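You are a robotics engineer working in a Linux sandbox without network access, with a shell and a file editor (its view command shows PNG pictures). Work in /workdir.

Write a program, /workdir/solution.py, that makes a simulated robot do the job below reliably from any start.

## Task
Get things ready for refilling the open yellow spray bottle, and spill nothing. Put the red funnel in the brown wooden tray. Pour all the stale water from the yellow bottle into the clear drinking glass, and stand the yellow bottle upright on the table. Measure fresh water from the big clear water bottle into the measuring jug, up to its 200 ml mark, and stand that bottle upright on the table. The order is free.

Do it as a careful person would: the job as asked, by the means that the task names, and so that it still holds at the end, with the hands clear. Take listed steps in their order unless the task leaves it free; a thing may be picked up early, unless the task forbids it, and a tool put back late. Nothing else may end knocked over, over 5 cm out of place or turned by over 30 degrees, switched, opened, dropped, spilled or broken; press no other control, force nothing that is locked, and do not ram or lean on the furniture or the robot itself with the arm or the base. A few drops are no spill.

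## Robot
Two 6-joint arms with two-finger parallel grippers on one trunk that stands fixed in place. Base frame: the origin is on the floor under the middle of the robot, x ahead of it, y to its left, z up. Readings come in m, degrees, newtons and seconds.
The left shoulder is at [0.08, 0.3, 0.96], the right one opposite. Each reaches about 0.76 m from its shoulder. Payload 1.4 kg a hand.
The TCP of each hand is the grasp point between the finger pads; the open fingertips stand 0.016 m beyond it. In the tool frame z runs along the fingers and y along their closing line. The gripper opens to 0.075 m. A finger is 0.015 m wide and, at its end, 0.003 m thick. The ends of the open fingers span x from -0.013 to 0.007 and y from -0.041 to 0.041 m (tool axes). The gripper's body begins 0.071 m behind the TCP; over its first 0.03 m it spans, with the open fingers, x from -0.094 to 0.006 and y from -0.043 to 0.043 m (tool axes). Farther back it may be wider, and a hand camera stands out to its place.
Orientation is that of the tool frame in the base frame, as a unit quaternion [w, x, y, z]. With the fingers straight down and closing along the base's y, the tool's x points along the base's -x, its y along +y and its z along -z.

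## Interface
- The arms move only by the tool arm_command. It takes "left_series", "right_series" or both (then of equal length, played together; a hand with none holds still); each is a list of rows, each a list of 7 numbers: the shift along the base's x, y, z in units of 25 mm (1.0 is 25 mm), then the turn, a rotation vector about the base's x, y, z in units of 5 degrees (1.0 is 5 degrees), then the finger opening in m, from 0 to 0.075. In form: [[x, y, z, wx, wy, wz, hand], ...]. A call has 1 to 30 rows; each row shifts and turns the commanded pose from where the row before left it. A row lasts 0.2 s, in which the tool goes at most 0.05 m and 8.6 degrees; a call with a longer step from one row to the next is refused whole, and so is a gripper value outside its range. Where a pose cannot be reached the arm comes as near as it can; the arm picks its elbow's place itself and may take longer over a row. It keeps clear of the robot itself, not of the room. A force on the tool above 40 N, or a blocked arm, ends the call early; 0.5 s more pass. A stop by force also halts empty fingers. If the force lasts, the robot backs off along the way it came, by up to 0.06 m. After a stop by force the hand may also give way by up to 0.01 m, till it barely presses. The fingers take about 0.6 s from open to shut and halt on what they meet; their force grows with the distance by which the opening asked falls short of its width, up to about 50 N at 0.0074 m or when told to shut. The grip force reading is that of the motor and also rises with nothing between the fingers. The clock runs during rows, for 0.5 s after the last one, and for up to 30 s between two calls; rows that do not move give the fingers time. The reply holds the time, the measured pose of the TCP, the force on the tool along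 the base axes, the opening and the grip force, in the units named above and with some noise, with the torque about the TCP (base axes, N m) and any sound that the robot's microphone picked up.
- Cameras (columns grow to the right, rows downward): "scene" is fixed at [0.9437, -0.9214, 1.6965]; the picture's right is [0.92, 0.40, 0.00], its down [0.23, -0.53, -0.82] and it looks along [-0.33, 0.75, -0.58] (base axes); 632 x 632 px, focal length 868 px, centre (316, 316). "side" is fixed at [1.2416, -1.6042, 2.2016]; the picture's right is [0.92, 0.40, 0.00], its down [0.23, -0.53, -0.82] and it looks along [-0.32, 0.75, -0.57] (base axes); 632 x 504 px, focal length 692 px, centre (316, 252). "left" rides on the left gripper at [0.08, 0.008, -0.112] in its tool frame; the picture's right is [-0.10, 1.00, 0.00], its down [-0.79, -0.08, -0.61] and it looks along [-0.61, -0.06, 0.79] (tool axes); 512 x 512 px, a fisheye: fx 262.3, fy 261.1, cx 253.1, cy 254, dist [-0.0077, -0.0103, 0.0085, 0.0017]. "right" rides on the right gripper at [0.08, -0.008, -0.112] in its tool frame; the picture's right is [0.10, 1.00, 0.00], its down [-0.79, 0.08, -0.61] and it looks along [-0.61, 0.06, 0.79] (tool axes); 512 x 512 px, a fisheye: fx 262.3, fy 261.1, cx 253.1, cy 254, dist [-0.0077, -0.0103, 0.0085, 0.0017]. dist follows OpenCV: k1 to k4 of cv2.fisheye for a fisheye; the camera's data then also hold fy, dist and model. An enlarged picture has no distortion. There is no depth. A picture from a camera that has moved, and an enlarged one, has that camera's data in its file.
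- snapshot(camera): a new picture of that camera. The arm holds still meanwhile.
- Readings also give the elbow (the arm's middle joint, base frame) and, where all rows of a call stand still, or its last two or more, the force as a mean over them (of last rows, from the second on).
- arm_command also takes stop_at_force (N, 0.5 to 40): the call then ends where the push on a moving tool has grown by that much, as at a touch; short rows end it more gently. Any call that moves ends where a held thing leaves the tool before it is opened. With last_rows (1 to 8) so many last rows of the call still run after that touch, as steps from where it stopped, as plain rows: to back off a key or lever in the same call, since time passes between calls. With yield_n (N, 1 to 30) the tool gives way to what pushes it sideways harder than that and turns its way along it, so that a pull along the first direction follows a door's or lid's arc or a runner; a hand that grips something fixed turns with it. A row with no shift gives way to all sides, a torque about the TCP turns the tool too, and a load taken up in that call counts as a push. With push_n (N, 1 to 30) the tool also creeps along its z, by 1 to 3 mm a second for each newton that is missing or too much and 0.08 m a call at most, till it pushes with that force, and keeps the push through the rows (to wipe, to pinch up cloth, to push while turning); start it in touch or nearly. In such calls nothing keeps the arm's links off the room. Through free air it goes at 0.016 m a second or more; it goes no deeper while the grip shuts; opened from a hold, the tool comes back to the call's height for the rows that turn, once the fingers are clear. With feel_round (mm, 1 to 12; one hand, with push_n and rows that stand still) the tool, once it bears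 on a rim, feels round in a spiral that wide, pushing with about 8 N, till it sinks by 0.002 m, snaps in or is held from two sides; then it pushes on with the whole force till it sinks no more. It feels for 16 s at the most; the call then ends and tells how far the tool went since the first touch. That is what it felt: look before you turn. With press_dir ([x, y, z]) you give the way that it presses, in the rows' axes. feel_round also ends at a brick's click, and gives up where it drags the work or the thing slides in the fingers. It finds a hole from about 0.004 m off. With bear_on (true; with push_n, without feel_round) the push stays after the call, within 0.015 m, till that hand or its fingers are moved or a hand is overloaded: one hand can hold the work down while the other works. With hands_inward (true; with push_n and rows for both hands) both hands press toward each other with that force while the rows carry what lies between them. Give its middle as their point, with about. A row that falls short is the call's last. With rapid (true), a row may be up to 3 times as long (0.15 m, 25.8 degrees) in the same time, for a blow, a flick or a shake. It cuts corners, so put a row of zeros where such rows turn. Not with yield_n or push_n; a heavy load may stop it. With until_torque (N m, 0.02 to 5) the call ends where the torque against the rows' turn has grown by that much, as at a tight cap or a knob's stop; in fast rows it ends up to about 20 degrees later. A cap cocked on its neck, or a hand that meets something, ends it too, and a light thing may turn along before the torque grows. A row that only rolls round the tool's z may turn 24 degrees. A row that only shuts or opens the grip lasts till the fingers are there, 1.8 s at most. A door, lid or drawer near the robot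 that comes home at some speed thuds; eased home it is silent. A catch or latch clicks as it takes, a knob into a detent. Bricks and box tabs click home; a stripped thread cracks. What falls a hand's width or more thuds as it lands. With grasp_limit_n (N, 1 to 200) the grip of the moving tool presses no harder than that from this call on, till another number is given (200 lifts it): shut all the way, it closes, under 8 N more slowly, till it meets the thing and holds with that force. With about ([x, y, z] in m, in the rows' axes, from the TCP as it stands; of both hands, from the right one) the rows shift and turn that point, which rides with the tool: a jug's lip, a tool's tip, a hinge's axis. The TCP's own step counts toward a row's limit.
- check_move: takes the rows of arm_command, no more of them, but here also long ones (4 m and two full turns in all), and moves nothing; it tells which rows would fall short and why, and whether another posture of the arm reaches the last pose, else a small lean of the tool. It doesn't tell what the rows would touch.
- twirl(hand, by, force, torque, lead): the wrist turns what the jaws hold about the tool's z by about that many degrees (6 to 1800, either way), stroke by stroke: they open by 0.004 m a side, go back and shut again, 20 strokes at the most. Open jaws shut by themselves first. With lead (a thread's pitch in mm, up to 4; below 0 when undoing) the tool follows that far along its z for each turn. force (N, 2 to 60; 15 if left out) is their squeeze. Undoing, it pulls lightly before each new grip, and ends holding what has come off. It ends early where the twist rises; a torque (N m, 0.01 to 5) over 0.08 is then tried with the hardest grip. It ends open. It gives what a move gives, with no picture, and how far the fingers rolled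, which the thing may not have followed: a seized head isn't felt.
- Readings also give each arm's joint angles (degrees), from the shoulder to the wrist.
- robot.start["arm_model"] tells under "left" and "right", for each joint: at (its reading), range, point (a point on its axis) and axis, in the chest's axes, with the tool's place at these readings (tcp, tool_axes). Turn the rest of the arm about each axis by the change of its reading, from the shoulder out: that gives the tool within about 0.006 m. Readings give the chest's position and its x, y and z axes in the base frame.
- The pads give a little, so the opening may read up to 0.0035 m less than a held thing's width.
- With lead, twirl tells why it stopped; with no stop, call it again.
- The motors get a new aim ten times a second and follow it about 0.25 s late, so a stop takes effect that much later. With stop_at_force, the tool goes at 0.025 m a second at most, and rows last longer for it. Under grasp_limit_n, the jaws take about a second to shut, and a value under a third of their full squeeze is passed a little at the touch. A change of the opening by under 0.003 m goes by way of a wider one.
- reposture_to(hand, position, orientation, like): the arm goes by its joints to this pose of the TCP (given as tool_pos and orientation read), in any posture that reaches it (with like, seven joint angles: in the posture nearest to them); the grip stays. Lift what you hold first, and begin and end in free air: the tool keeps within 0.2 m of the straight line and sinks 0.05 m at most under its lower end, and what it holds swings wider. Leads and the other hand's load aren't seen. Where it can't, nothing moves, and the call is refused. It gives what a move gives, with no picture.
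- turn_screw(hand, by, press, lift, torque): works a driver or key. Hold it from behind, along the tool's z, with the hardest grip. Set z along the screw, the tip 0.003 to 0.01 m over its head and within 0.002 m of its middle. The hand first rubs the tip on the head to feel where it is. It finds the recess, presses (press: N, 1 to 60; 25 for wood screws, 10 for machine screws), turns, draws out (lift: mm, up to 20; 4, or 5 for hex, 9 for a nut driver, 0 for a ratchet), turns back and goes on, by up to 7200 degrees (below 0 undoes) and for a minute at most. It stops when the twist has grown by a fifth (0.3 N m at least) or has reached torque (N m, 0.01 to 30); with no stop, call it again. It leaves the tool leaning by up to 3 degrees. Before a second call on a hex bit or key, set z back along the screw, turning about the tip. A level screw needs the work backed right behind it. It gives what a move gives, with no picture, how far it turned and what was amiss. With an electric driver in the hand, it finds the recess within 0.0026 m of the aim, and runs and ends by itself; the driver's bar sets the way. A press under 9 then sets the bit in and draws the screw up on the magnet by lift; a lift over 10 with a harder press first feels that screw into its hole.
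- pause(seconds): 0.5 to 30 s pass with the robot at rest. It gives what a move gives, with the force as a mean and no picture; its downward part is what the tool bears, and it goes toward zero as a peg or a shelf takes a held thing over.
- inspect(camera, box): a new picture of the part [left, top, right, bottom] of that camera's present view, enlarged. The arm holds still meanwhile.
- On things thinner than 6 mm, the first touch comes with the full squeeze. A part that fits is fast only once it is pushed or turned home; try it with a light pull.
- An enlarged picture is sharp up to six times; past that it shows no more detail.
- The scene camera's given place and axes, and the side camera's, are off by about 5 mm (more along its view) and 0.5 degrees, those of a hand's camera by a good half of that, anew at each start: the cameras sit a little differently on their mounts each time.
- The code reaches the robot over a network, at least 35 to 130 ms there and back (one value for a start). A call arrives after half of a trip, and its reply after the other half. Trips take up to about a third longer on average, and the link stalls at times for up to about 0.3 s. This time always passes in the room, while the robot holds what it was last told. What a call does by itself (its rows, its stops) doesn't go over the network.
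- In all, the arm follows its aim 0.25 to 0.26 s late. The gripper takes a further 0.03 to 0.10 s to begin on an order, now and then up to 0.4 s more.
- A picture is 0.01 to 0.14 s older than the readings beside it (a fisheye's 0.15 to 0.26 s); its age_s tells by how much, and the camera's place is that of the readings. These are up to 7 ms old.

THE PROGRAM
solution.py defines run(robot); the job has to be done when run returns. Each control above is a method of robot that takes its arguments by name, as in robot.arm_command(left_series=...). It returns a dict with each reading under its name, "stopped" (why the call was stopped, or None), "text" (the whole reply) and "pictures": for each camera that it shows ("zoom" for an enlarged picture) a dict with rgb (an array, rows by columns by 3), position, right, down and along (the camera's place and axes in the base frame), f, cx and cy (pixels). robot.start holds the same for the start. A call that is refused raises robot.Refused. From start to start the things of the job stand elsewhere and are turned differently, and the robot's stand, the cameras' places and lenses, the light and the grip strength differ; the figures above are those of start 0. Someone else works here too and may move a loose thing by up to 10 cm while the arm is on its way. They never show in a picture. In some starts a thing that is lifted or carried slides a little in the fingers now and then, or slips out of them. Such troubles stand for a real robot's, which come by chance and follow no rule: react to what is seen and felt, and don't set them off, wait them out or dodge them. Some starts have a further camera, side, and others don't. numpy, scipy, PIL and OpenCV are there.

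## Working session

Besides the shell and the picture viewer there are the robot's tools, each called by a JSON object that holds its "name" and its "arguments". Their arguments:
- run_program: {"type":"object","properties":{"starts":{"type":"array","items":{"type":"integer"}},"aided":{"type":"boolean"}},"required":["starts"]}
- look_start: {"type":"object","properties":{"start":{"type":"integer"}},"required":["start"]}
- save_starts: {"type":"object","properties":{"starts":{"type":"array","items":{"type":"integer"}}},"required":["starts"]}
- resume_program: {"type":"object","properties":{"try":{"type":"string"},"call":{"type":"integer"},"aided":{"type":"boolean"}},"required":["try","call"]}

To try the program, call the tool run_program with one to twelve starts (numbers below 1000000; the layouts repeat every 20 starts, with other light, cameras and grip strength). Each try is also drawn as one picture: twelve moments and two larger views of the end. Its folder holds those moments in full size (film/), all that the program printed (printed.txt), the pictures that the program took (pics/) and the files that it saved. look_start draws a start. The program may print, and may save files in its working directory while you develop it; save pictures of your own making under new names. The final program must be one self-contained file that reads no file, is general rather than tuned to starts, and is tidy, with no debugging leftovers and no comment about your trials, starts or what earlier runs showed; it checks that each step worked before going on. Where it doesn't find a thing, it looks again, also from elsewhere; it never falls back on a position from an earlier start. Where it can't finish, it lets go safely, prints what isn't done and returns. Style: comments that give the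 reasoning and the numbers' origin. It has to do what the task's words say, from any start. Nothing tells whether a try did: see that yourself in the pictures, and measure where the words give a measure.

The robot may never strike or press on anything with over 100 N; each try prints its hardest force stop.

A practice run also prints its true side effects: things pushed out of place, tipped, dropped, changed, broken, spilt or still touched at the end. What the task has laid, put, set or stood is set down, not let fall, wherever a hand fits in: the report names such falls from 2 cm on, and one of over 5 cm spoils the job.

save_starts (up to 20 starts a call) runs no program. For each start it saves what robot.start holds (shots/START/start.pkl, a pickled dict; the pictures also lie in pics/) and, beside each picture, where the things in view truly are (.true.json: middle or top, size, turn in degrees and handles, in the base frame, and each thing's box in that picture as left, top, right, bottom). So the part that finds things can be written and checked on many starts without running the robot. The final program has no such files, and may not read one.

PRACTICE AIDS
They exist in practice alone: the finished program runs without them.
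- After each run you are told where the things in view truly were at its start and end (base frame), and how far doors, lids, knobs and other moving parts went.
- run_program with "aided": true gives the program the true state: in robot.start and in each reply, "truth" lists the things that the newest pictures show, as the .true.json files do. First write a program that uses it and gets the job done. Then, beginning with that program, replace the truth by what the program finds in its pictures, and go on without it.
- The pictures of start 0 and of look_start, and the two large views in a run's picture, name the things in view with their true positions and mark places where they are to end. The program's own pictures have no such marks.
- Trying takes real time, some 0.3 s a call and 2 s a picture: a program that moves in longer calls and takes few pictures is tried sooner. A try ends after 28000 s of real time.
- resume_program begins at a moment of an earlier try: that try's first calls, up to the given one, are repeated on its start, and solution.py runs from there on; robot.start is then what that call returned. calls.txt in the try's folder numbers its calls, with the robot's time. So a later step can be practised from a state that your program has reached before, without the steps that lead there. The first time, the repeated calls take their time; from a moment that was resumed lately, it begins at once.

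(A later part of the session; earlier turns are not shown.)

```bash
cd /workdir; cat src/p6_eyes.py src/p7_gauge.py
```

```text
# ---------------------------------------------------------------------------
# Finding the things, and keeping track of them and of the hands.
# ---------------------------------------------------------------------------

BEAM = Thing("beam", (0, 0, 0))
LOOSE = ("funnel", "yellow bottle", "big bottle", "jug", "glass", "tray")
WORKSPACE = (0.55, 0.03, TABLE), (0.37, 0.55)  # middle and half size of what the arms can reach
COLOURED = ("funnel", "yellow bottle")
CAMERA_SLACK = [0.004] * 3 + [0.005] * 3  # of the room's cameras, from the task's figures
# Beliefs: an outline laid at random meets edges along a fifth to two fifths of its length.
SURE, LIKELY, ABSENT = 0.6, 0.48, 0.36


def standing_slack(thing, shift):
    """A thing on the table may shift and, where that shows, turn."""
    return [shift, shift, 0, 0, 0, 10 * shift * (thing.name in ("tray", "jug"))]


def coloured(views, thing):
    """How much of the funnel's inside looks red, or of the yellow bottle's yellow; None for other things."""
    if thing.name not in COLOURED:
        return None
    heights = np.linspace(0.005, 0.03, 6) if thing.name == "funnel" else np.linspace(0.03, 0.12, 8)
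    points = thing.carry((UP * heights[:, None] + heading(rad([0, 90, 180, 270]))[:, None] * 0.012).reshape(-1, 3))
    total = count = 0
    for view in views:
        _, yellowness, redness = view.sample(points[None])[0].T
        good = (redness - 0.4) / 0.3 if thing.name == "funnel" else (yellowness - 3 * redness - 0.3) / 0.35
        seen = view.sees(points, thing)
        total, count = total + np.clip(good, 0, 1) @ seen, count + seen.sum()
    return total / (count + 2)


def belief(views, thing):
    """How sure it is that the thing is in this pose (0 to 1), and how much of it the best view shows."""
    rating, share = agreement(views, thing)
    colour = coloured(views, thing)
    return (rating if colour is None else min((rating + colour) / 2, rating + 0.2)), share


def confirmed(views, thing):
    """Whether any view shows the thing plainly in this pose."""
    return any(sure > SURE and share > 0.35 for sure, share in (belief([view], thing) for view in views))


def hindrances(room, thing, arms):
    """The spheres that may hide a thing: those of these arms and of the other things."""
    return joined([*arms, *(other.balls() for other in room.standing() if other.name not in (thing.name, "tray"))])


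def turn_jug(views, jug):
    """Turn the jug to where its spout and handle fit best."""
    options = [Thing("jug", jug.p, about(2, yaw)) for yaw in rad(np.arange(0, 360, 10))]
    return max(options, key=lambda option: agreement(views, option, 0.0015)[0])


class Eyes:
    def __init__(self, robot, arms, room):
        self.robot, self.arms, self.room = robot, arms, room
        self.fixed = {name: camera_pose(picture) for name, picture in robot.start["pictures"].items() if name not in SIGN}

    def screens(self, camera):
        """What is opaque: the arms, but for the parts round a hand camera's own eye, and the coloured things."""
        screens = {}
        for side, arm in self.arms.items():
            centres, radii = arm.balls()
            k = np.r_[0:CAMERA.start, FINGERS] if side == camera else np.r_[0:FINGERS.stop]
            screens[side] = centres[k], radii[k]
        for thing in [*self.room.standing(), *(arm.held for arm in self.arms.values() if arm.load is not None)]:
            if thing.name in COLOURED:
                screens[thing.name] = thing.balls()
        return screens

    def look(self, name):
        picture = self.robot.snapshot(camera=name)["pictures"][name]
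        if name in self.fixed:
            return View(name, picture, self.fixed[name], self.screens(name))
        arm = self.arms[name]
        view = View(name, picture, arm.tool @ arm.mount, self.screens(name))
        self.locate_hand(arm, view)
        return view

    def enlarge(self, view, centre, half):
        """A new, enlarged picture of a place that the view shows, from the same camera."""
        square = np.array(list(itertools.product((-half, half), (-half, half), [0]))) @ view.camera.R.T
        corners, size = view.project(centre + square), view.channels.shape[1::-1]
        box = np.r_[np.maximum(corners.min(0), 0), np.minimum(corners.max(0), size)]
        picture = self.robot.inspect(camera=view.name, box=box.round().astype(int).tolist())["pictures"]["zoom"]
        return View(view.name, picture, view.camera, self.screens(view.name))

    def close_ups(self, views, thing):
        """Enlarged pictures of a thing from those of the room's cameras that see it."""
        middle, half = thing.p + thing.R[:, 2] * thing.shape.height / 2, max(0.55 * thing.shape.height, 0.11)
        return [self.enlarge(view, middle, half) for view in views
                if view.name in self.fixed and thing.name != "tray" and view.sees(middle, thing)]

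    def locate_hand(self, arm, view):
        """Correct the arm's model by its camera's picture of the known things.

        If these are not near where the model has them, all that was learnt is put in doubt. The wider
        the search, the more things have to bear out what it finds.
        """
        things, expected = [BEAM, *self.room.standing()], arm.tool @ arm.mount
        for doubt in (arm.doubt, arm.doubt + arm.first_doubt):
            slack, trials = arm.slack(arm.mount, arm.posture, doubt), []
            spread = deg(np.sqrt(np.trace(slack[3:, 3:]) / 3))
            for guess in [0.0, *(aims(view, things, slack) if spread > 0.3 else [])]:
                firmness = fit([(view, thing) for thing in things], {view.camera: slack}, 0.008, guess)
                ratings, shares = np.transpose([view.agreement(thing) for thing in things])
                trials.append(((ratings - ABSENT) @ shares, shares @ (ratings > LIKELY), copy.copy(view.camera), firmness))
                view.camera.put(expected)
            _, borne_out, camera, firmness = max(trials, key=lambda trial: trial[0])
            if borne_out > np.interp(spread, (0.7, 2), (0.25, 1.3)):
                arm.doubt = doubt
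                arm.learn(camera, firmness)
                view.camera.put(camera)
                view.screens = self.screens(view.name)
                return
            if shares.sum() < 1.5:
                return

    def locate_load(self, arm, views):
        """Find how the held thing lies in the fingers; it may have slid down in them."""
        expected, options = arm.load.at(arm.tool @ arm.load), []
        for slid in (0, 0.012, 0.025, 0.04, 0.055):
            held = expected.at(expected.shifted(-UP * slid))
            fit([(view, held) for view in views], {held: [0.005] * 3 + [0.05] * 3}, 0.01)
            options.append((belief(views, held)[0] - 0.05 * (slid > 0), held))
        sure, held = max(options, key=lambda option: option[0])
        if sure > ABSENT:
            arm.load = held.at(arm.tool.inv() @ held)
        return sure

    def search(self, views, name, centre, half):
        """The best pose of a thing within a rectangle, with its belief."""
        best, best_belief = None, 0
        others = [thing for thing in self.room.things.values() if thing.name not in (name, "tray")]
        for thing in candidates(views, name, centre, half, 5):
            if name == "jug":
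                thing = turn_jug(views, thing)
            fit([(view, thing) for view in views], {thing: standing_slack(thing, 0.01)}, 0.008)
            taken = name != "tray" and any(norm((other.p - thing.p)[:2]) < 0.06 for other in others)
            sure, share = belief(views, thing)
            if not taken and share > 0.25 and sure > best_belief:
                best, best_belief = thing, sure
        return best, best_belief

    def enter(self, views, thing):
        """Take a thing that was just found into the room, as exactly as close-ups tell."""
        views = views + self.close_ups(views, thing)
        if thing.name == "jug":
            thing = turn_jug(views, thing)
        fit([(view, thing) for view in views], {thing: standing_slack(thing, 0.005)}, 0.004)
        self.room.things[thing.name] = thing

    def absent(self, views, thing):
        """Whether the views show a thing's place without it; the clear plastic things blur what is behind them."""
        veils = hindrances(self.room, thing, [arm.held.balls() for arm in self.arms.values() if arm.load is not None])
        views = [view for view in views if in_sight(view.camera.p, thing.contour(view.camera.p)[0], *veils).mean() > 0.7]
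        sure, share = belief(views, thing) if views else (0, 0)
        return sure < ABSENT and share > 0.5

    def changes(self, views, things):
        """The new pose, by name, of each of these things that has moved; None for one that is gone."""
        changes = {}
        for thing in things:
            found, sure = self.search(views, thing.name, thing.p, (0.13, 0.13))
            if sure > max(LIKELY, belief(views, thing)[0] + 0.1) and norm(found.p - thing.p) > 0.005:
                changes[thing.name] = found
            elif self.absent(views, thing):
                changes[thing.name] = None
        return changes

    def look_round(self):
        return [self.look(name) for name in [*self.fixed, *SIGN]]

    def review(self, *cameras):
        """Check that the things stand where they did, through these cameras and as many more as it takes."""
        views = [self.look(name) for name in cameras]
        spare = [name for name in [*self.fixed, *SIGN] if name not in cameras]
        doubtful = self.room.standing()
        while True:
            doubtful = [thing for thing in doubtful if not confirmed(views, thing)]
            if not doubtful or not spare:
                break
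            views.append(self.look(spare.pop(0)))
        changes = self.changes(views, doubtful)
        if changes:  # a thing that was seen on the move has to be measured again at rest
            self.robot.pause(seconds=1.5)
            views = self.look_round()
            changes = self.changes(views, doubtful)
        for name, found in changes.items():
            if found is None:
                self.room.missing.add(name)
            else:
                self.enter(views, found)
        if changes:
            raise Moved(f"the {' and the '.join(changes)} did not stay in place")
        return views

    def survey(self):
        """Calibrate the cameras and find the things; both arms are parked."""
        views = [self.look(name) for name in self.fixed]
        for view in views:
            guess = aims(view, [BEAM], np.diag(np.square(CAMERA_SLACK)))[0]
            fit([(view, BEAM)], {view.camera: CAMERA_SLACK}, 0.005, guess)
        for name in LOOSE:
            found, sure = self.search(views, name, *WORKSPACE)
            if sure > LIKELY:
                self.room.things[name] = found
        things = list(self.room.things.values())
        pairs = [(view, thing) for view in views for thing in [BEAM, *things]]
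        pairs += [(closer, thing) for thing in things for closer in self.close_ups(views, thing)]
        if "jug" in self.room.things:
            jug = self.room.things["jug"]
            jug.put(turn_jug([view for view, thing in pairs if thing is jug], jug))
        fit(pairs, {**{view.camera: CAMERA_SLACK for view in views},
                    **{thing: standing_slack(thing, 0.005) for thing in things}}, 0.004)
        for arm in self.arms.values():
            own = View(arm.side, self.robot.snapshot(camera=arm.side)["pictures"][arm.side], arm.mount, {})
            fit([(own, Thing("fingers", (0, 0, 0)))], {arm.mount: [0.003] * 6}, 0.005)
            views.append(View(arm.side, own.lens, arm.tool @ arm.mount, self.screens(arm.side)))
            self.locate_hand(arm, views[-1])
        for thing in things:  # what the other cameras don't bear out was a mistake
            if belief(views, thing)[0] < LIKELY:
                del self.room.things[thing.name]
        self.room.missing = set(LOOSE) - set(self.room.things)
        return views

    def seek(self, views):
        """Search the whole table for the things that are missing."""
        for name in sorted(self.room.missing, key=LOOSE.index):
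            found, sure = self.search(views, name, *WORKSPACE)
            if sure > LIKELY:
                self.enter(views, found)
                self.room.missing.remove(name)

    def map_table(self, views):
        """Mark the wall, and as clutter the patches that differ in hue from the table in every view."""
        tray = self.room.things["tray"]
        back = tray.R[:, 1] * np.sign(tray.R[0, 1])
        self.room.wall = back, back @ tray.p + 0.19
        cells = np.dstack([*(MAP_CORNER[:, None, None] + (np.indices(MAP_SIZE) + 0.5) * CELL), np.full(MAP_SIZE, TABLE + 0.01)])
        centres, radii = joined([thing.balls() for thing in self.room.things.values() if thing is not tray])
        bare = from_box((cells - tray.p) @ tray.R, (0, 0, 0), (0.16, 0.11, 1)) > 0.06
        odd, shown = bare.copy(), np.zeros(MAP_SIZE, int)
        for view in views:
            seen = bare & view.sees(cells) & in_sight(view.camera.p, cells, centres, radii + 0.02)
            near = seen & (norm(cells - tray.p + 0.25 * back, axis=-1) < 0.3)
            if near.any():
                hue = view.sample(cells)[..., 1:]
                odd &= ~seen | (norm(hue - np.median(hue[near], 0), axis=-1) > 0.22)
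                shown += seen
        odd = cv2.morphologyEx(np.uint8(odd & (shown > 0)), cv2.MORPH_OPEN, np.ones((3, 3)))
        _, patches, stats, _ = cv2.connectedComponentsWithStats(odd)
        clutter = (patches > 0) & (stats[patches, cv2.CC_STAT_AREA] < 400)  # a larger patch is the floor
        self.room.open_table = np.minimum(cv2.distanceTransform(np.uint8(~clutter), cv2.DIST_L2, 5) * CELL, 1)


# ---------------------------------------------------------------------------
# Reading a level: the waterline is a circle on the inner wall, at the same height all round.
# ---------------------------------------------------------------------------

WALL = 0.0024  # thickness of the jug's and the glass's walls, and of the jug's floor
MARK = 0.0294  # height of the jug's 200 ml mark
# The levels that are tried; lower down, the ring of the foot gets in the way.
LEVELS = {"jug": np.arange(0.012, 0.055, 0.0002), "glass": np.arange(0.016, 0.07, 0.0002)}


def millilitres(level):
    return 1e6 * np.pi * (SHAPES["jug"].radius((level + WALL) / 2) - WALL) ** 2 * (level - WALL)


def waterline(vessel, eye, levels):
    """Points on the inner wall at each level: the side nearer the eye, then the far side."""
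    toward = np.arctan2(*(eye - vessel.p)[1::-1])
    spokes, levels = heading(toward + rad(np.r_[-64:65:2, 116:245:2])), np.reshape(levels, (-1, 1, 1))
    return vessel.p + spokes * (vessel.shape.radius(levels) - WALL) + UP * levels, spokes


def outlook(eye, vessel, screens):
    """How well a level can be read from there: the share in sight, less from steep above."""
    dip = np.arcsin(unit(eye - vessel.p)[2])
    return in_sight(eye, waterline(vessel, eye, MARK)[0][0], *screens).mean() * np.interp(dip, rad([45, 72]), (1, 0))


def watch_posts(room, watcher, vessel, pouring):
    """Postures from which the idle hand sees the vessel while the other pours, best first."""
    azimuth, dip, away, roll = combinations(AZIMUTHS[::2], rad([28, 36, 44]), (0.3, 0.38, 0.46), rad([-50, 0, 50]))
    R = pointing(azimuth, dip + rad(6)) @ about(2, roll)
    eyes = vessel.p + UP * MARK - pointing(azimuth, dip)[..., 2] * away[:, None]
    q = np.vstack([watcher.posture, watcher.solve(Pose(eyes - R @ watcher.mount.p, R))])
    room = room.copy()
    room.arms = {OTHER[watcher.side]: joined(pouring)}
    q = q[(room.gap(watcher, q) > 0.045) & (leeway(q) > rad(6)) | (np.arange(len(q)) == 0)]
    screens, value = hindrances(room, vessel, pouring[-2:]), []
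    for posture in q:
        camera = watcher.forward(posture) @ watcher.mount
        centres, radii = body(watcher, posture)
        own = centres[np.r_[0:CAMERA.start, FINGERS]], radii[np.r_[0:CAMERA.start, FINGERS]]
        framed = unit(vessel.p - camera.p) @ camera.R[:, 2] > 0.6
        value.append(framed * outlook(camera.p, vessel, joined([screens, own])) - 0.5 * travel(posture, watcher.posture))
    return q[np.argsort(value)[::-1]]


class Gauge:
    """Reads the level in a vessel through the cameras that see it best; none of them may move."""

    def __init__(self, eyes, views, vessel, pouring, empty):
        self.eyes, self.vessel, self.levels = eyes, vessel, LEVELS[vessel.name]
        self.screens = hindrances(eyes.room, vessel, [pouring])
        rated = [(outlook(view.camera.p, vessel, joined([*view.screens.values(), self.screens])), view)
                 for view in views if view.frames(vessel.p)]
        rated.sort(key=lambda pair: -pair[0])
        self.views = [view for rating, view in rated if rating > 0.2]
        if not self.views:
            raise Trouble(f"no camera sees into the {vessel.name}")
        # Whatever looks like a waterline in the empty vessel is none.
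        self.blanks = [np.maximum(self.evidence(view), 0) if empty else 0 for view in self.views]

    def evidence(self, view):
        """For each level, how clearly a new picture shows a waterline there; chance gives about 1.

        Above the line the picture is yellower; it is darker on the near wall and brighter on the far one.
        """
        vessel = self.vessel
        closer = self.eyes.enlarge(view, vessel.p + UP * 0.45 * vessel.shape.height, 0.7 * vessel.shape.height)
        closer.camera = Pose(view.camera.p, view.camera.R)
        fit([(closer, vessel)], {closer.camera: [0.003] * 3 + [0.01] * 3}, 0.004)
        if closer.agreement(vessel)[0] < ABSENT / 2:
            raise Moved(f"the {vessel.name} is gone from under the bottle")
        points, spokes = waterline(vessel, closer.camera.p, self.levels)
        across = facing(points, np.cross(UP, spokes), closer.camera.p, UP) * max(0.0007, 1.5 * closer.pixel(vessel.p))
        brighter, yellower, redder = np.moveaxis(closer.sample(points + across) - closer.sample(points - across), -1, 0)
        votes = np.tanh((np.repeat([-1, 1], len(spokes) // 2) * brighter + yellower) / 0.05)
        seen = closer.sees(points[len(points) // 2]) & in_sight(closer.camera.p, points[len(points) // 2], *self.screens)
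        return (votes * seen * (np.abs(redder) < 0.1)).sum(1) / np.sqrt(seen.sum() + 1)  # the scale is printed in red

    def read(self, cameras=4):
        """The level, or None if no waterline shows."""
        used = [self.evidence(view) - blank for view, blank in zip(self.views[:cameras], self.blanks)]
        total = np.sum(used, 0) / np.sqrt(len(used))
        best = total.argmax()
        weight = np.maximum(total - 0.6 * total[best], 0) * (np.abs(self.levels - self.levels[best]) < 0.003)
        return weight @ self.levels / weight.sum() if total[best] > 2.3 else None
```

```bash
cd /workdir; cat src/p2_room.py src/p3_plans.py
```

```text
# ---------------------------------------------------------------------------
# Keeping clear: the arms as spheres (x, y, z, radius), the room as posts and boxes.
# ---------------------------------------------------------------------------


def row(a, b, count, radius):
    return [(*p, radius) for p in np.linspace(a, b, count)]


UPPER_BALLS = np.array(row((0, 0, 30), (0, 0, 264), 6, 43)) / 1000
FORE_BALLS = np.array([(-25, 0, 0, 46)] + row((-60, 0, 40), (-60, 0, 205), 5, 42)) / 1000
WRIST_BALLS = np.array([(0, -12, 0, 42), (0, 12, 0, 42), (0, -15, 30, 33), (0, 15, 30, 33), (-60, 0, 70, 46)]) / 1000
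PALM_BALLS = np.array(row((-44, 0, -170), (-44, 0, -115), 3, 32)
                      + [(x, y, -92, 24) for x in (-15, -72) for y in (-24, 24)]
                      + row((12, 0, -122), (60, 0, -122), 3, 12) + [(88, 0, -124, 19)]) / 1000  # with the camera
FINGER_BALLS = np.array([(0, 2, 10, 7), (0, 4, -4, 9), (0, 6, -21, 12), (1, 8, -41, 14), (2, 10, -62, 15),
                         (-12, 3, -5, 8), (-22, 5, -22, 12), (-34, 7, -40, 14), (-25, 9, -60, 16),
                         (-52, 8, -61, 16), (-78, 4, -75, 16)]) / 1000
# Where the parts lie in the list that body() makes.
UPPER, FORE, HAND, CAMERA, FINGERS, LOAD = (slice(0, 6), slice(6, 17), slice(17, 50), slice(24, 28),
                                            slice(28, 50), slice(50, None))

# Posts (x, y, radius, height) that hold each thing, in its own frame.
POSTS = {
    "funnel": [(0, 0, 45, 15), (0, 0, 32, 32), (0, 0, 12, 64)],
    "yellow bottle": [(0, 0, 41, 65), (0, 0, 34, 100), (0, 0, 27, 130), (0, 0, 14, 154)],
    "big bottle": [(0, 0, 39, 265), (0, 0, 30, 290), (0, 0, 15, 316)],
    "glass": [(0, 0, 40, 92)],
    "jug": [(0, 0, 60, 145), (-57, 0, 17, 145), (70, 0, 13, 137), (90, 0, 12, 135)],
}
TRAY_WALLS = [((0, sign * 0.102, 0), (0.16, 0.008, 0.052)) for sign in (1, -1)] + \
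             [((sign * 0.152, 0, 0), (0.008, 0.11, 0.062)) for sign in (1, -1)]
CLUTTER = 0.04  # whatever else lies on the table is lower than this
CELL = 0.01  # of the map of the table, which begins at MAP_CORNER
MAP_CORNER, MAP_SIZE = np.array([0.0, -0.7]), (100, 150)


def body(arm, q, opening=OPEN, load=None):
    """Centres and radii of the spheres of an arm, and of the thing that it holds."""
    finger = FINGER_BALLS + [0, opening / 2, 0, 0]
    hand = [PALM_BALLS, finger, finger * [1, -1, 1, 1]]
    if load is not None:
        hand.append(np.column_stack(load.balls()))
    upper, fore, wrist, _, tool = arm.links(q)
    parts = ((upper, UPPER_BALLS), (fore, FORE_BALLS), (wrist, WRIST_BALLS), (tool, np.vstack(hand)))
    centres = np.concatenate([link.carry(balls[:, :3]) for link, balls in parts], -2)
    return centres.astype(np.float32), np.concatenate([balls[:, 3] for _, balls in parts]).astype(np.float32)


def from_posts(points, posts):
    x, y, radius, top = np.float32(posts).T
    beside = np.sqrt((points[..., :1] - x) ** 2 + (points[..., 1:2] - y) ** 2) - radius
    return np.sqrt((np.maximum(beside, 0) ** 2 + np.maximum(points[..., 2:] - top, 0) ** 2).min(-1))


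def from_box(points, centre, half):
    return norm(np.maximum(np.abs(points - np.float32(centre)) - np.float32(half), 0), axis=-1)


def between(a, a_radii, b, b_radii):
    """For each sphere of a, the gap to the nearest sphere of b."""
    squares = (a * a).sum(-1)[..., None] + (b * b).sum(-1)[..., None, :] - 2 * a @ inverse(b)
    return (np.sqrt(np.maximum(squares, 0)) - b_radii).min(-1) - a_radii


def joined(parts):
    """Several sets of spheres as one."""
    return np.vstack([np.zeros((0, 3)), *(part[0] for part in parts)]), np.hstack([[], *(part[1] for part in parts)])


def in_sight(eye, points, centres, radii):
    """Which points are not hidden from the eye by the spheres."""
    centres, sight = centres - eye, points - eye
    along = unit(sight) @ centres.T
    nearest = np.clip(along, 0, norm(sight, axis=-1, keepdims=True))
    return ((centres**2).sum(-1) - 2 * nearest * along + nearest**2 > radii**2).all(-1)


def posts_of(thing):
    if thing.tilt() > rad(15):  # it has fallen over
        centres, radii = thing.balls()
        return np.c_[centres[:, :2], radii, centres[:, 2] + radii]
    posts = np.array(POSTS[thing.name]) / 1000
    centres = thing.carry(posts[:, :3] * [1, 1, 0])
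    return np.c_[centres[:, :2], posts[:, 2], thing.p[2] + posts[:, 3]]


class Room:
    """What is known to stand about, and how near a posture comes to it."""

    def __init__(self):
        self.things = {}  # those that stand free, by name
        self.missing = set()  # the names of those that are not where they were last seen
        self.arms = {}  # the spheres of each arm as it stands
        self.wall = None  # (normal, offset) of the wall behind the table
        self.open_table = np.ones(MAP_SIZE, np.float32)  # each cell's distance from clutter

    def copy(self):
        other = copy.copy(self)
        other.things, other.arms = dict(self.things), dict(self.arms)
        return other

    def standing(self):
        return [thing for name, thing in self.things.items() if name not in self.missing]

    def gap(self, arm, q, opening=OPEN, load=None, landing=False):
        """The least gap of each posture; negative where it touches or can't be taken.

        A landing load and the fingers that hold it may come near the table.
        """
        q = np.asarray(q)
        flat = q.reshape(-1, 6)
        gaps = np.full(len(flat), -1.0)
        possible = np.flatnonzero(leeway(flat) > rad(1))
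        for start in range(0, len(possible), 1000):
            some = possible[start:start + 1000]
            gaps[some] = self._gap(arm, flat[some], opening, load, landing)
        return gaps.reshape(q.shape[:-1])

    def _gap(self, arm, q, opening, load, landing):
        c, r = body(arm, q, opening, load)
        cell = np.clip(((c[..., :2] - MAP_CORNER) / CELL).astype(int), 0, np.subtract(MAP_SIZE, 1))
        height = c[..., 2] - TABLE
        d = np.minimum(height, np.hypot(self.open_table[cell[..., 0], cell[..., 1]], np.maximum(height - CLUTTER, 0)))
        if landing:
            d[:, LOAD] = d[:, FINGERS] = 1
        d = np.minimum(d, from_box(c, (0.0425, 0, 0.825), (0.12, 0.432, 0.032)))  # the beam
        d = np.minimum(d, from_posts(c, [(-0.04, 0, 0.035, 2)]))  # the mast on it
        for name, thing in self.things.items():
            if name == "tray":
                inside = np.float32((c - thing.p) @ thing.R)
                d = np.minimum(d, np.min([from_box(inside, *wall) for wall in TRAY_WALLS], 0))
            elif load is None or name != load.name:
                d = np.minimum(d, from_posts(c, posts_of(thing)))
        if self.wall is not None:  # tall things stand along the wall, up to 0.11 m out and 0.22 m high
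            d = np.minimum(d, self.wall[1] - c @ self.wall[0] - np.interp(height, (0.24, 0.32), (0.11, 0.03)))
        d = (d - r).min(1)
        # The robot keeps clear of itself by its own model, so these need no further margin.
        own = [between(c[:, 12:], r[12:], c[:, :4], r[:4]),
               between(c[:, CAMERA], r[CAMERA], c[:, FORE], r[FORE]),
               from_posts(c[:, 12:], [(*BASE[arm.side][:2], 0.045, 1.0)]) - r[12:]]
        d = np.minimum(d, np.hstack(own).min(1) + 0.015)
        if load is not None:
            d = np.minimum(d, between(c[:, LOAD], r[LOAD], c[:, :17], r[:17]).min(1))
        if OTHER[arm.side] in self.arms:
            d = np.minimum(d, between(c, r, *self.arms[OTHER[arm.side]]).min(1) - 0.01)
        # The rows are tool poses; they name one posture only with the wrist in front of the shoulder.
        wrist = arm.links(q)[3].p - arm.base.p
        ahead = (wrist * heading(q[:, 0])).sum(-1) > 0.08
        return np.where(ahead & (q[:, 1:4].sum(1) > 0), d, -1)


TRAVEL = np.array([0.45, 0.45, 0.4, 0.3, 0.22, 0.16])  # how far a radian of each joint moves the hand


def travel(a, b):
    return norm((b - a) * TRAVEL, axis=-1)


def route(room, arm, start, goal, opening=OPEN, load=None, most_tilt=np.pi):
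    """Postures that lead from start to goal in straight lines of the joints, or None.

    The margin grows with the way from either end, up to the widest for which a way is found.
    """
    ends = room.gap(arm, [start, goal], opening, load)
    rng = np.random.default_rng(0)

    def free(a, b):
        """The free part of the line from a to b, and whether that is all of it."""
        q = np.linspace(a, b, int(travel(a, b) / 0.012) + 2)
        need = np.minimum(ends[0] + 0.15 * travel(q, start), ends[1] + 0.15 * travel(q, goal)) - 0.003
        good = room.gap(arm, q, opening, load) >= np.minimum(need, margin)
        if load is not None:
            good &= (arm.forward(q) @ load).tilt() <= most_tilt
        return q[:len(q) if good.all() else good.argmin()], good.all()

    def grow(tree, aim):
        nearest = int(travel(np.array([q for q, _ in tree]), aim).argmin())
        q, arrived = free(tree[nearest][0], aim)
        if len(q) > 1:
            tree.append((q[-1] if arrived else q[max(1, 3 * len(q) // 4 - 1)], nearest))
        return len(q) > 1, arrived

    def branch(tree):
        index = len(tree) - 1
        while index >= 0:
            q, index = tree[index]
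            yield q

    def shorten(path):
        for _ in range(50):
            if len(path) > 2:
                i, j = sorted(rng.choice(len(path) - 1, 2, replace=False))
                a = path[i] + (path[i + 1] - path[i]) * rng.random() ** 2
                b = path[j + 1] + (path[j] - path[j + 1]) * rng.random() ** 2
                if free(a, b)[1]:
                    path = path[:i + 1] + [a, b] + path[j + 1:]
        kept, i = [start], 0
        while i < len(path) - 1:
            i = next(j for j in range(len(path) - 1, i, -1) if j == i + 1 or free(path[i], path[j])[1])
            kept.append(path[i])
        return kept

    if ends[1] <= 0:
        return None
    for margin, attempts in ((0.05, 150), (0.035, 300), (0.022, 600), (0.012, 1200)):
        if free(start, goal)[1]:
            return [start, goal]
        trees = [(start, -1)], [(goal, -1)]
        for attempt in range(attempts):  # two trees that grow toward each other (RRT-connect)
            one, two = trees[attempt % 2], trees[1 - attempt % 2]
            aim = start + (goal - start) * rng.uniform(-0.1, 1.1) + rng.normal(size=6) * rng.uniform(0.15, 0.8)
            if grow(one, np.clip(aim, LOW + 0.1, HIGH - 0.1))[0] and grow(two, one[-1][0])[1]:
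                return shorten(list(branch(trees[0]))[::-1] + list(branch(trees[1]))[1:])
    return None


# ---------------------------------------------------------------------------
# Plans: how to take a thing so that it can also be poured or put down.
# ---------------------------------------------------------------------------

# height: of the grip on the thing; seat: where that point of its axis lies in the tool frame;
# dips: of the fingers under the level; standoff: the length of the straight way in;
# width: what the jaws read when they hold it; weight: in newtons, with its water.
GRIPS = {
    "funnel": SimpleNamespace(height=0.053, seat=(-0.002, 0, 0.004), dips=(25, 30, 35, 40, 50, 60, 75),
                              standoff=0.06, opening=0.05, width=0.0146, weight=0.2),
    # Low enough on the cone, and flat enough, for the mouth to stand clear of the fingers.
    "yellow bottle": SimpleNamespace(height=0.095, seat=(-0.004, 0, -0.004), dips=(15, 20, 25, 30),
                                     standoff=0.075, opening=OPEN, width=0.06, weight=1.0),
    # Only its waist fits between the jaws, and only with the fingers nearly level.
    "big bottle": SimpleNamespace(height=0.191, seat=(-0.005, 0, -0.008), dips=(0, 8, 16, 24),
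                                  standoff=0.08, opening=OPEN, width=0.063, weight=4.5),
}
RISE = 0.06  # of the straight way up from the table, and down to it
# tilts: from before the water reaches the lip to the most that is needed; above: the lip's
# height over the rim at those tilts; short: how far the lip stays short of the middle;
# water: the weight of what is poured.
POURS = {
    "yellow bottle": SimpleNamespace(into="glass", tilts=rad([65, 80, 95, 108, 120, 130]), short=0.012,
                                     above=[0.085, 0.06, 0.042, 0.032, 0.025, 0.022], water=0.7),
    "big bottle": SimpleNamespace(into="jug", tilts=rad([55, 68, 80, 89, 98]), short=0.015,
                                  above=[0.13, 0.085, 0.056, 0.046, 0.04], water=2.0),
}
# Parked, a hand is above all things, hides none from the room's cameras, and overlooks the table itself.
PARK = {side: rad([12 * sign, -36, 98, 67, 5 * sign, 45 * sign]) for side, sign in SIGN.items()}
AZIMUTHS = rad(np.arange(-180, 180, 7.5))


def merit(gaps, q):
    """How good paths are (last axis: along the path): wide gaps, and joints far from their ends.

    The readings are off by up to 15 mm and 6 degrees, so more than twice that gains nothing.
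    """
    gap, spare = gaps.min(-1), deg(leeway(q).min(-1))
    value = -np.exp(-gap / 0.012) - 0.6 * np.exp(-spare / 4)
    return np.where((gap > 0.006) & (spare > 2.5), value, -np.inf)


def in_hand(name, dip):
    """The pose of a thing in the tool frame when it is gripped with that dip."""
    grip, R = GRIPS[name], pointing(0, dip).T
    return Thing(name, grip.seat - R @ UP * grip.height, R)


def way_in(name, tool):
    """The direction in which the hand comes: level onto a bottle, along the fingers onto the funnel."""
    return tool.R[..., 2] if name == "funnel" else unit(tool.R[..., 2] * [1, 1, 0])


def landings(room, arm, load, places, turns):
    """Rate standing the load on each place, turned by each angle; the same as picking it up there."""
    grip = GRIPS[load.name]
    tool = Pose(places, turns) @ load.inv()
    steps = np.linspace(0, 1, 4)[:, None]
    tools = Pose(tool.p[:, None], tool.R[:, None])
    back = arm.solve(tools.shifted(-way_in(load.name, tool)[:, None] * steps * grip.standoff))
    up = arm.solve(tools.shifted(UP * steps * RISE))
    q = np.concatenate([back, up], 1)
    gaps = np.full(q.shape[:2], -1.0)
    k = leeway(q).min(1) > 0
    rest = room.copy()
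    rest.things.pop(load.name, None)
    gaps[k] = np.hstack([rest.gap(arm, back[k], grip.opening),
                         rest.gap(arm, up[k], grip.width, load, landing=True)])
    return merit(gaps, q), q


def pour_path(load, receiver, azimuth, spin, extra, tilts):
    """Tool poses that tip the load toward azimuth with its lip over the receiver."""
    pour, shape = POURS[load.name], load.shape
    azimuth, spin, extra = (np.asarray(a)[..., None] for a in (azimuth, spin, extra))
    height = receiver.shape.height + np.interp(tilts, pour.tilts, pour.above) + extra
    lip = receiver.p + UP * height[..., None] - heading(azimuth) * pour.short
    R = about(2, azimuth) @ about(1, tilts)
    return Pose(lip - R @ [shape.r[-1], 0, shape.height], R @ about(2, spin)) @ load.inv()


def pours(room, arm, load):
    """The ways to pour with the load as it is held, best first."""
    pour, grip = POURS[load.name], GRIPS[load.name]
    azimuth, spin, extra = combinations(AZIMUTHS, AZIMUTHS, (0, 0.015, 0.03))
    tools = pour_path(load, room.things[pour.into], azimuth, spin, extra, pour.tilts)
    q = arm.solve(tools)
    # Weight that twists about the closing line is held by friction alone, across it by the pads' shape.
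    lever = np.cross((tools @ load).R[..., 2], UP)
    twist = np.abs((lever * tools.R[..., 1]).sum(-1)).max(-1)
    k = np.flatnonzero((leeway(q).min(1) > rad(2.5)) & (np.abs(np.diff(q, axis=1)).max((1, 2)) < 0.7))
    value = merit(room.gap(arm, q[k], grip.width, load), q[k]) - 4 * extra[k]
    value -= (0.8 if load.name == "big bottle" else 0.15) * twist[k] ** 2
    order = np.argsort(-value)[:np.isfinite(value).sum()]
    return [SimpleNamespace(value=value[i], q=q[k[i]], style=(azimuth[k[i]], spin[k[i]], extra[k[i]])) for i in order[:300]]


def best_places(value, q, places, turns):
    order = np.argsort(-value)[:np.isfinite(value).sum()]
    return [SimpleNamespace(value=value[i], q=q[i], pose=Pose(places[i], turns[i])) for i in order[:300]]


def table_places(room, arm, load, home):
    """The ways to stand the load on the table, best first: where it stood, and turned as it was."""
    away, toward, twist = combinations((0, 0.03, 0.07, 0.12), AZIMUTHS[::4], rad([0, -15, 15, -40, 40]))
    places, turns = home.p + heading(toward) * away[:, None], about(2, twist) @ home.R
    value, q = landings(room, arm, load, places, turns)
    return best_places(np.where((away > 0) | (toward == toward[0]), value - 8 * away - np.abs(twist), -np.inf), q, places, turns)


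def tray_places(room, arm, load, home=None):
    """The ways to put the load down in the tray, best first."""
    tray = room.things["tray"]
    reach = TRAY_INSIDE - load.shape.r.max() - 0.016
    x, y, azimuth, lean = combinations(np.linspace(-1, 1, 7) * reach[0], np.linspace(-1, 1, 4) * reach[1],
                                       AZIMUTHS[12:37], rad([0, 10, 20]))
    # Leaning the load lets a steep grip reach farther; its low edge then lands first.
    z = TRAY_FLOOR + load.shape.r.max() * np.sin(lean)
    places = tray.carry(np.c_[x, y, z])
    turns = about(2, azimuth) @ about(1, -lean)
    value, q = landings(room, arm, load, places, turns)
    return best_places(value - 1.2 * lean, q, places, turns)


def plans(room, arms, name):
    """The ways to take a thing and use it, best first."""
    found = []
    for arm, dip in itertools.product(arms.values(), rad(GRIPS[name].dips)):
        free = room.copy()
        free.arms = {side: body(each, PARK[side]) for side, each in arms.items()}
        load = in_hand(name, dip)
        value, q = landings(free, arm, load, np.tile(room.things[name].p, (len(AZIMUTHS), 1)), about(2, AZIMUTHS))
        if not np.isfinite(value).any():
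            continue
        uses = pours(free, arm, load) if name in POURS else tray_places(free, arm, load)
        if not uses:
            continue
        begins = np.array([use.q[0] for use in uses])
        for i in np.flatnonzero(np.isfinite(value)):
            total = value[i] + np.array([use.value for use in uses]) - 0.15 * travel(q[i, -1], begins)
            found.append(SimpleNamespace(value=total.max() - 0.15 * dip * (name in POURS) - 0.05 * abs(q[i, 0, 4]),
                                         arm=arm, load=load, azimuth=AZIMUTHS[i], dip=dip, q=q[i],
                                         use=uses[total.argmax()]))
    return sorted(found, key=lambda plan: -plan.value)
```

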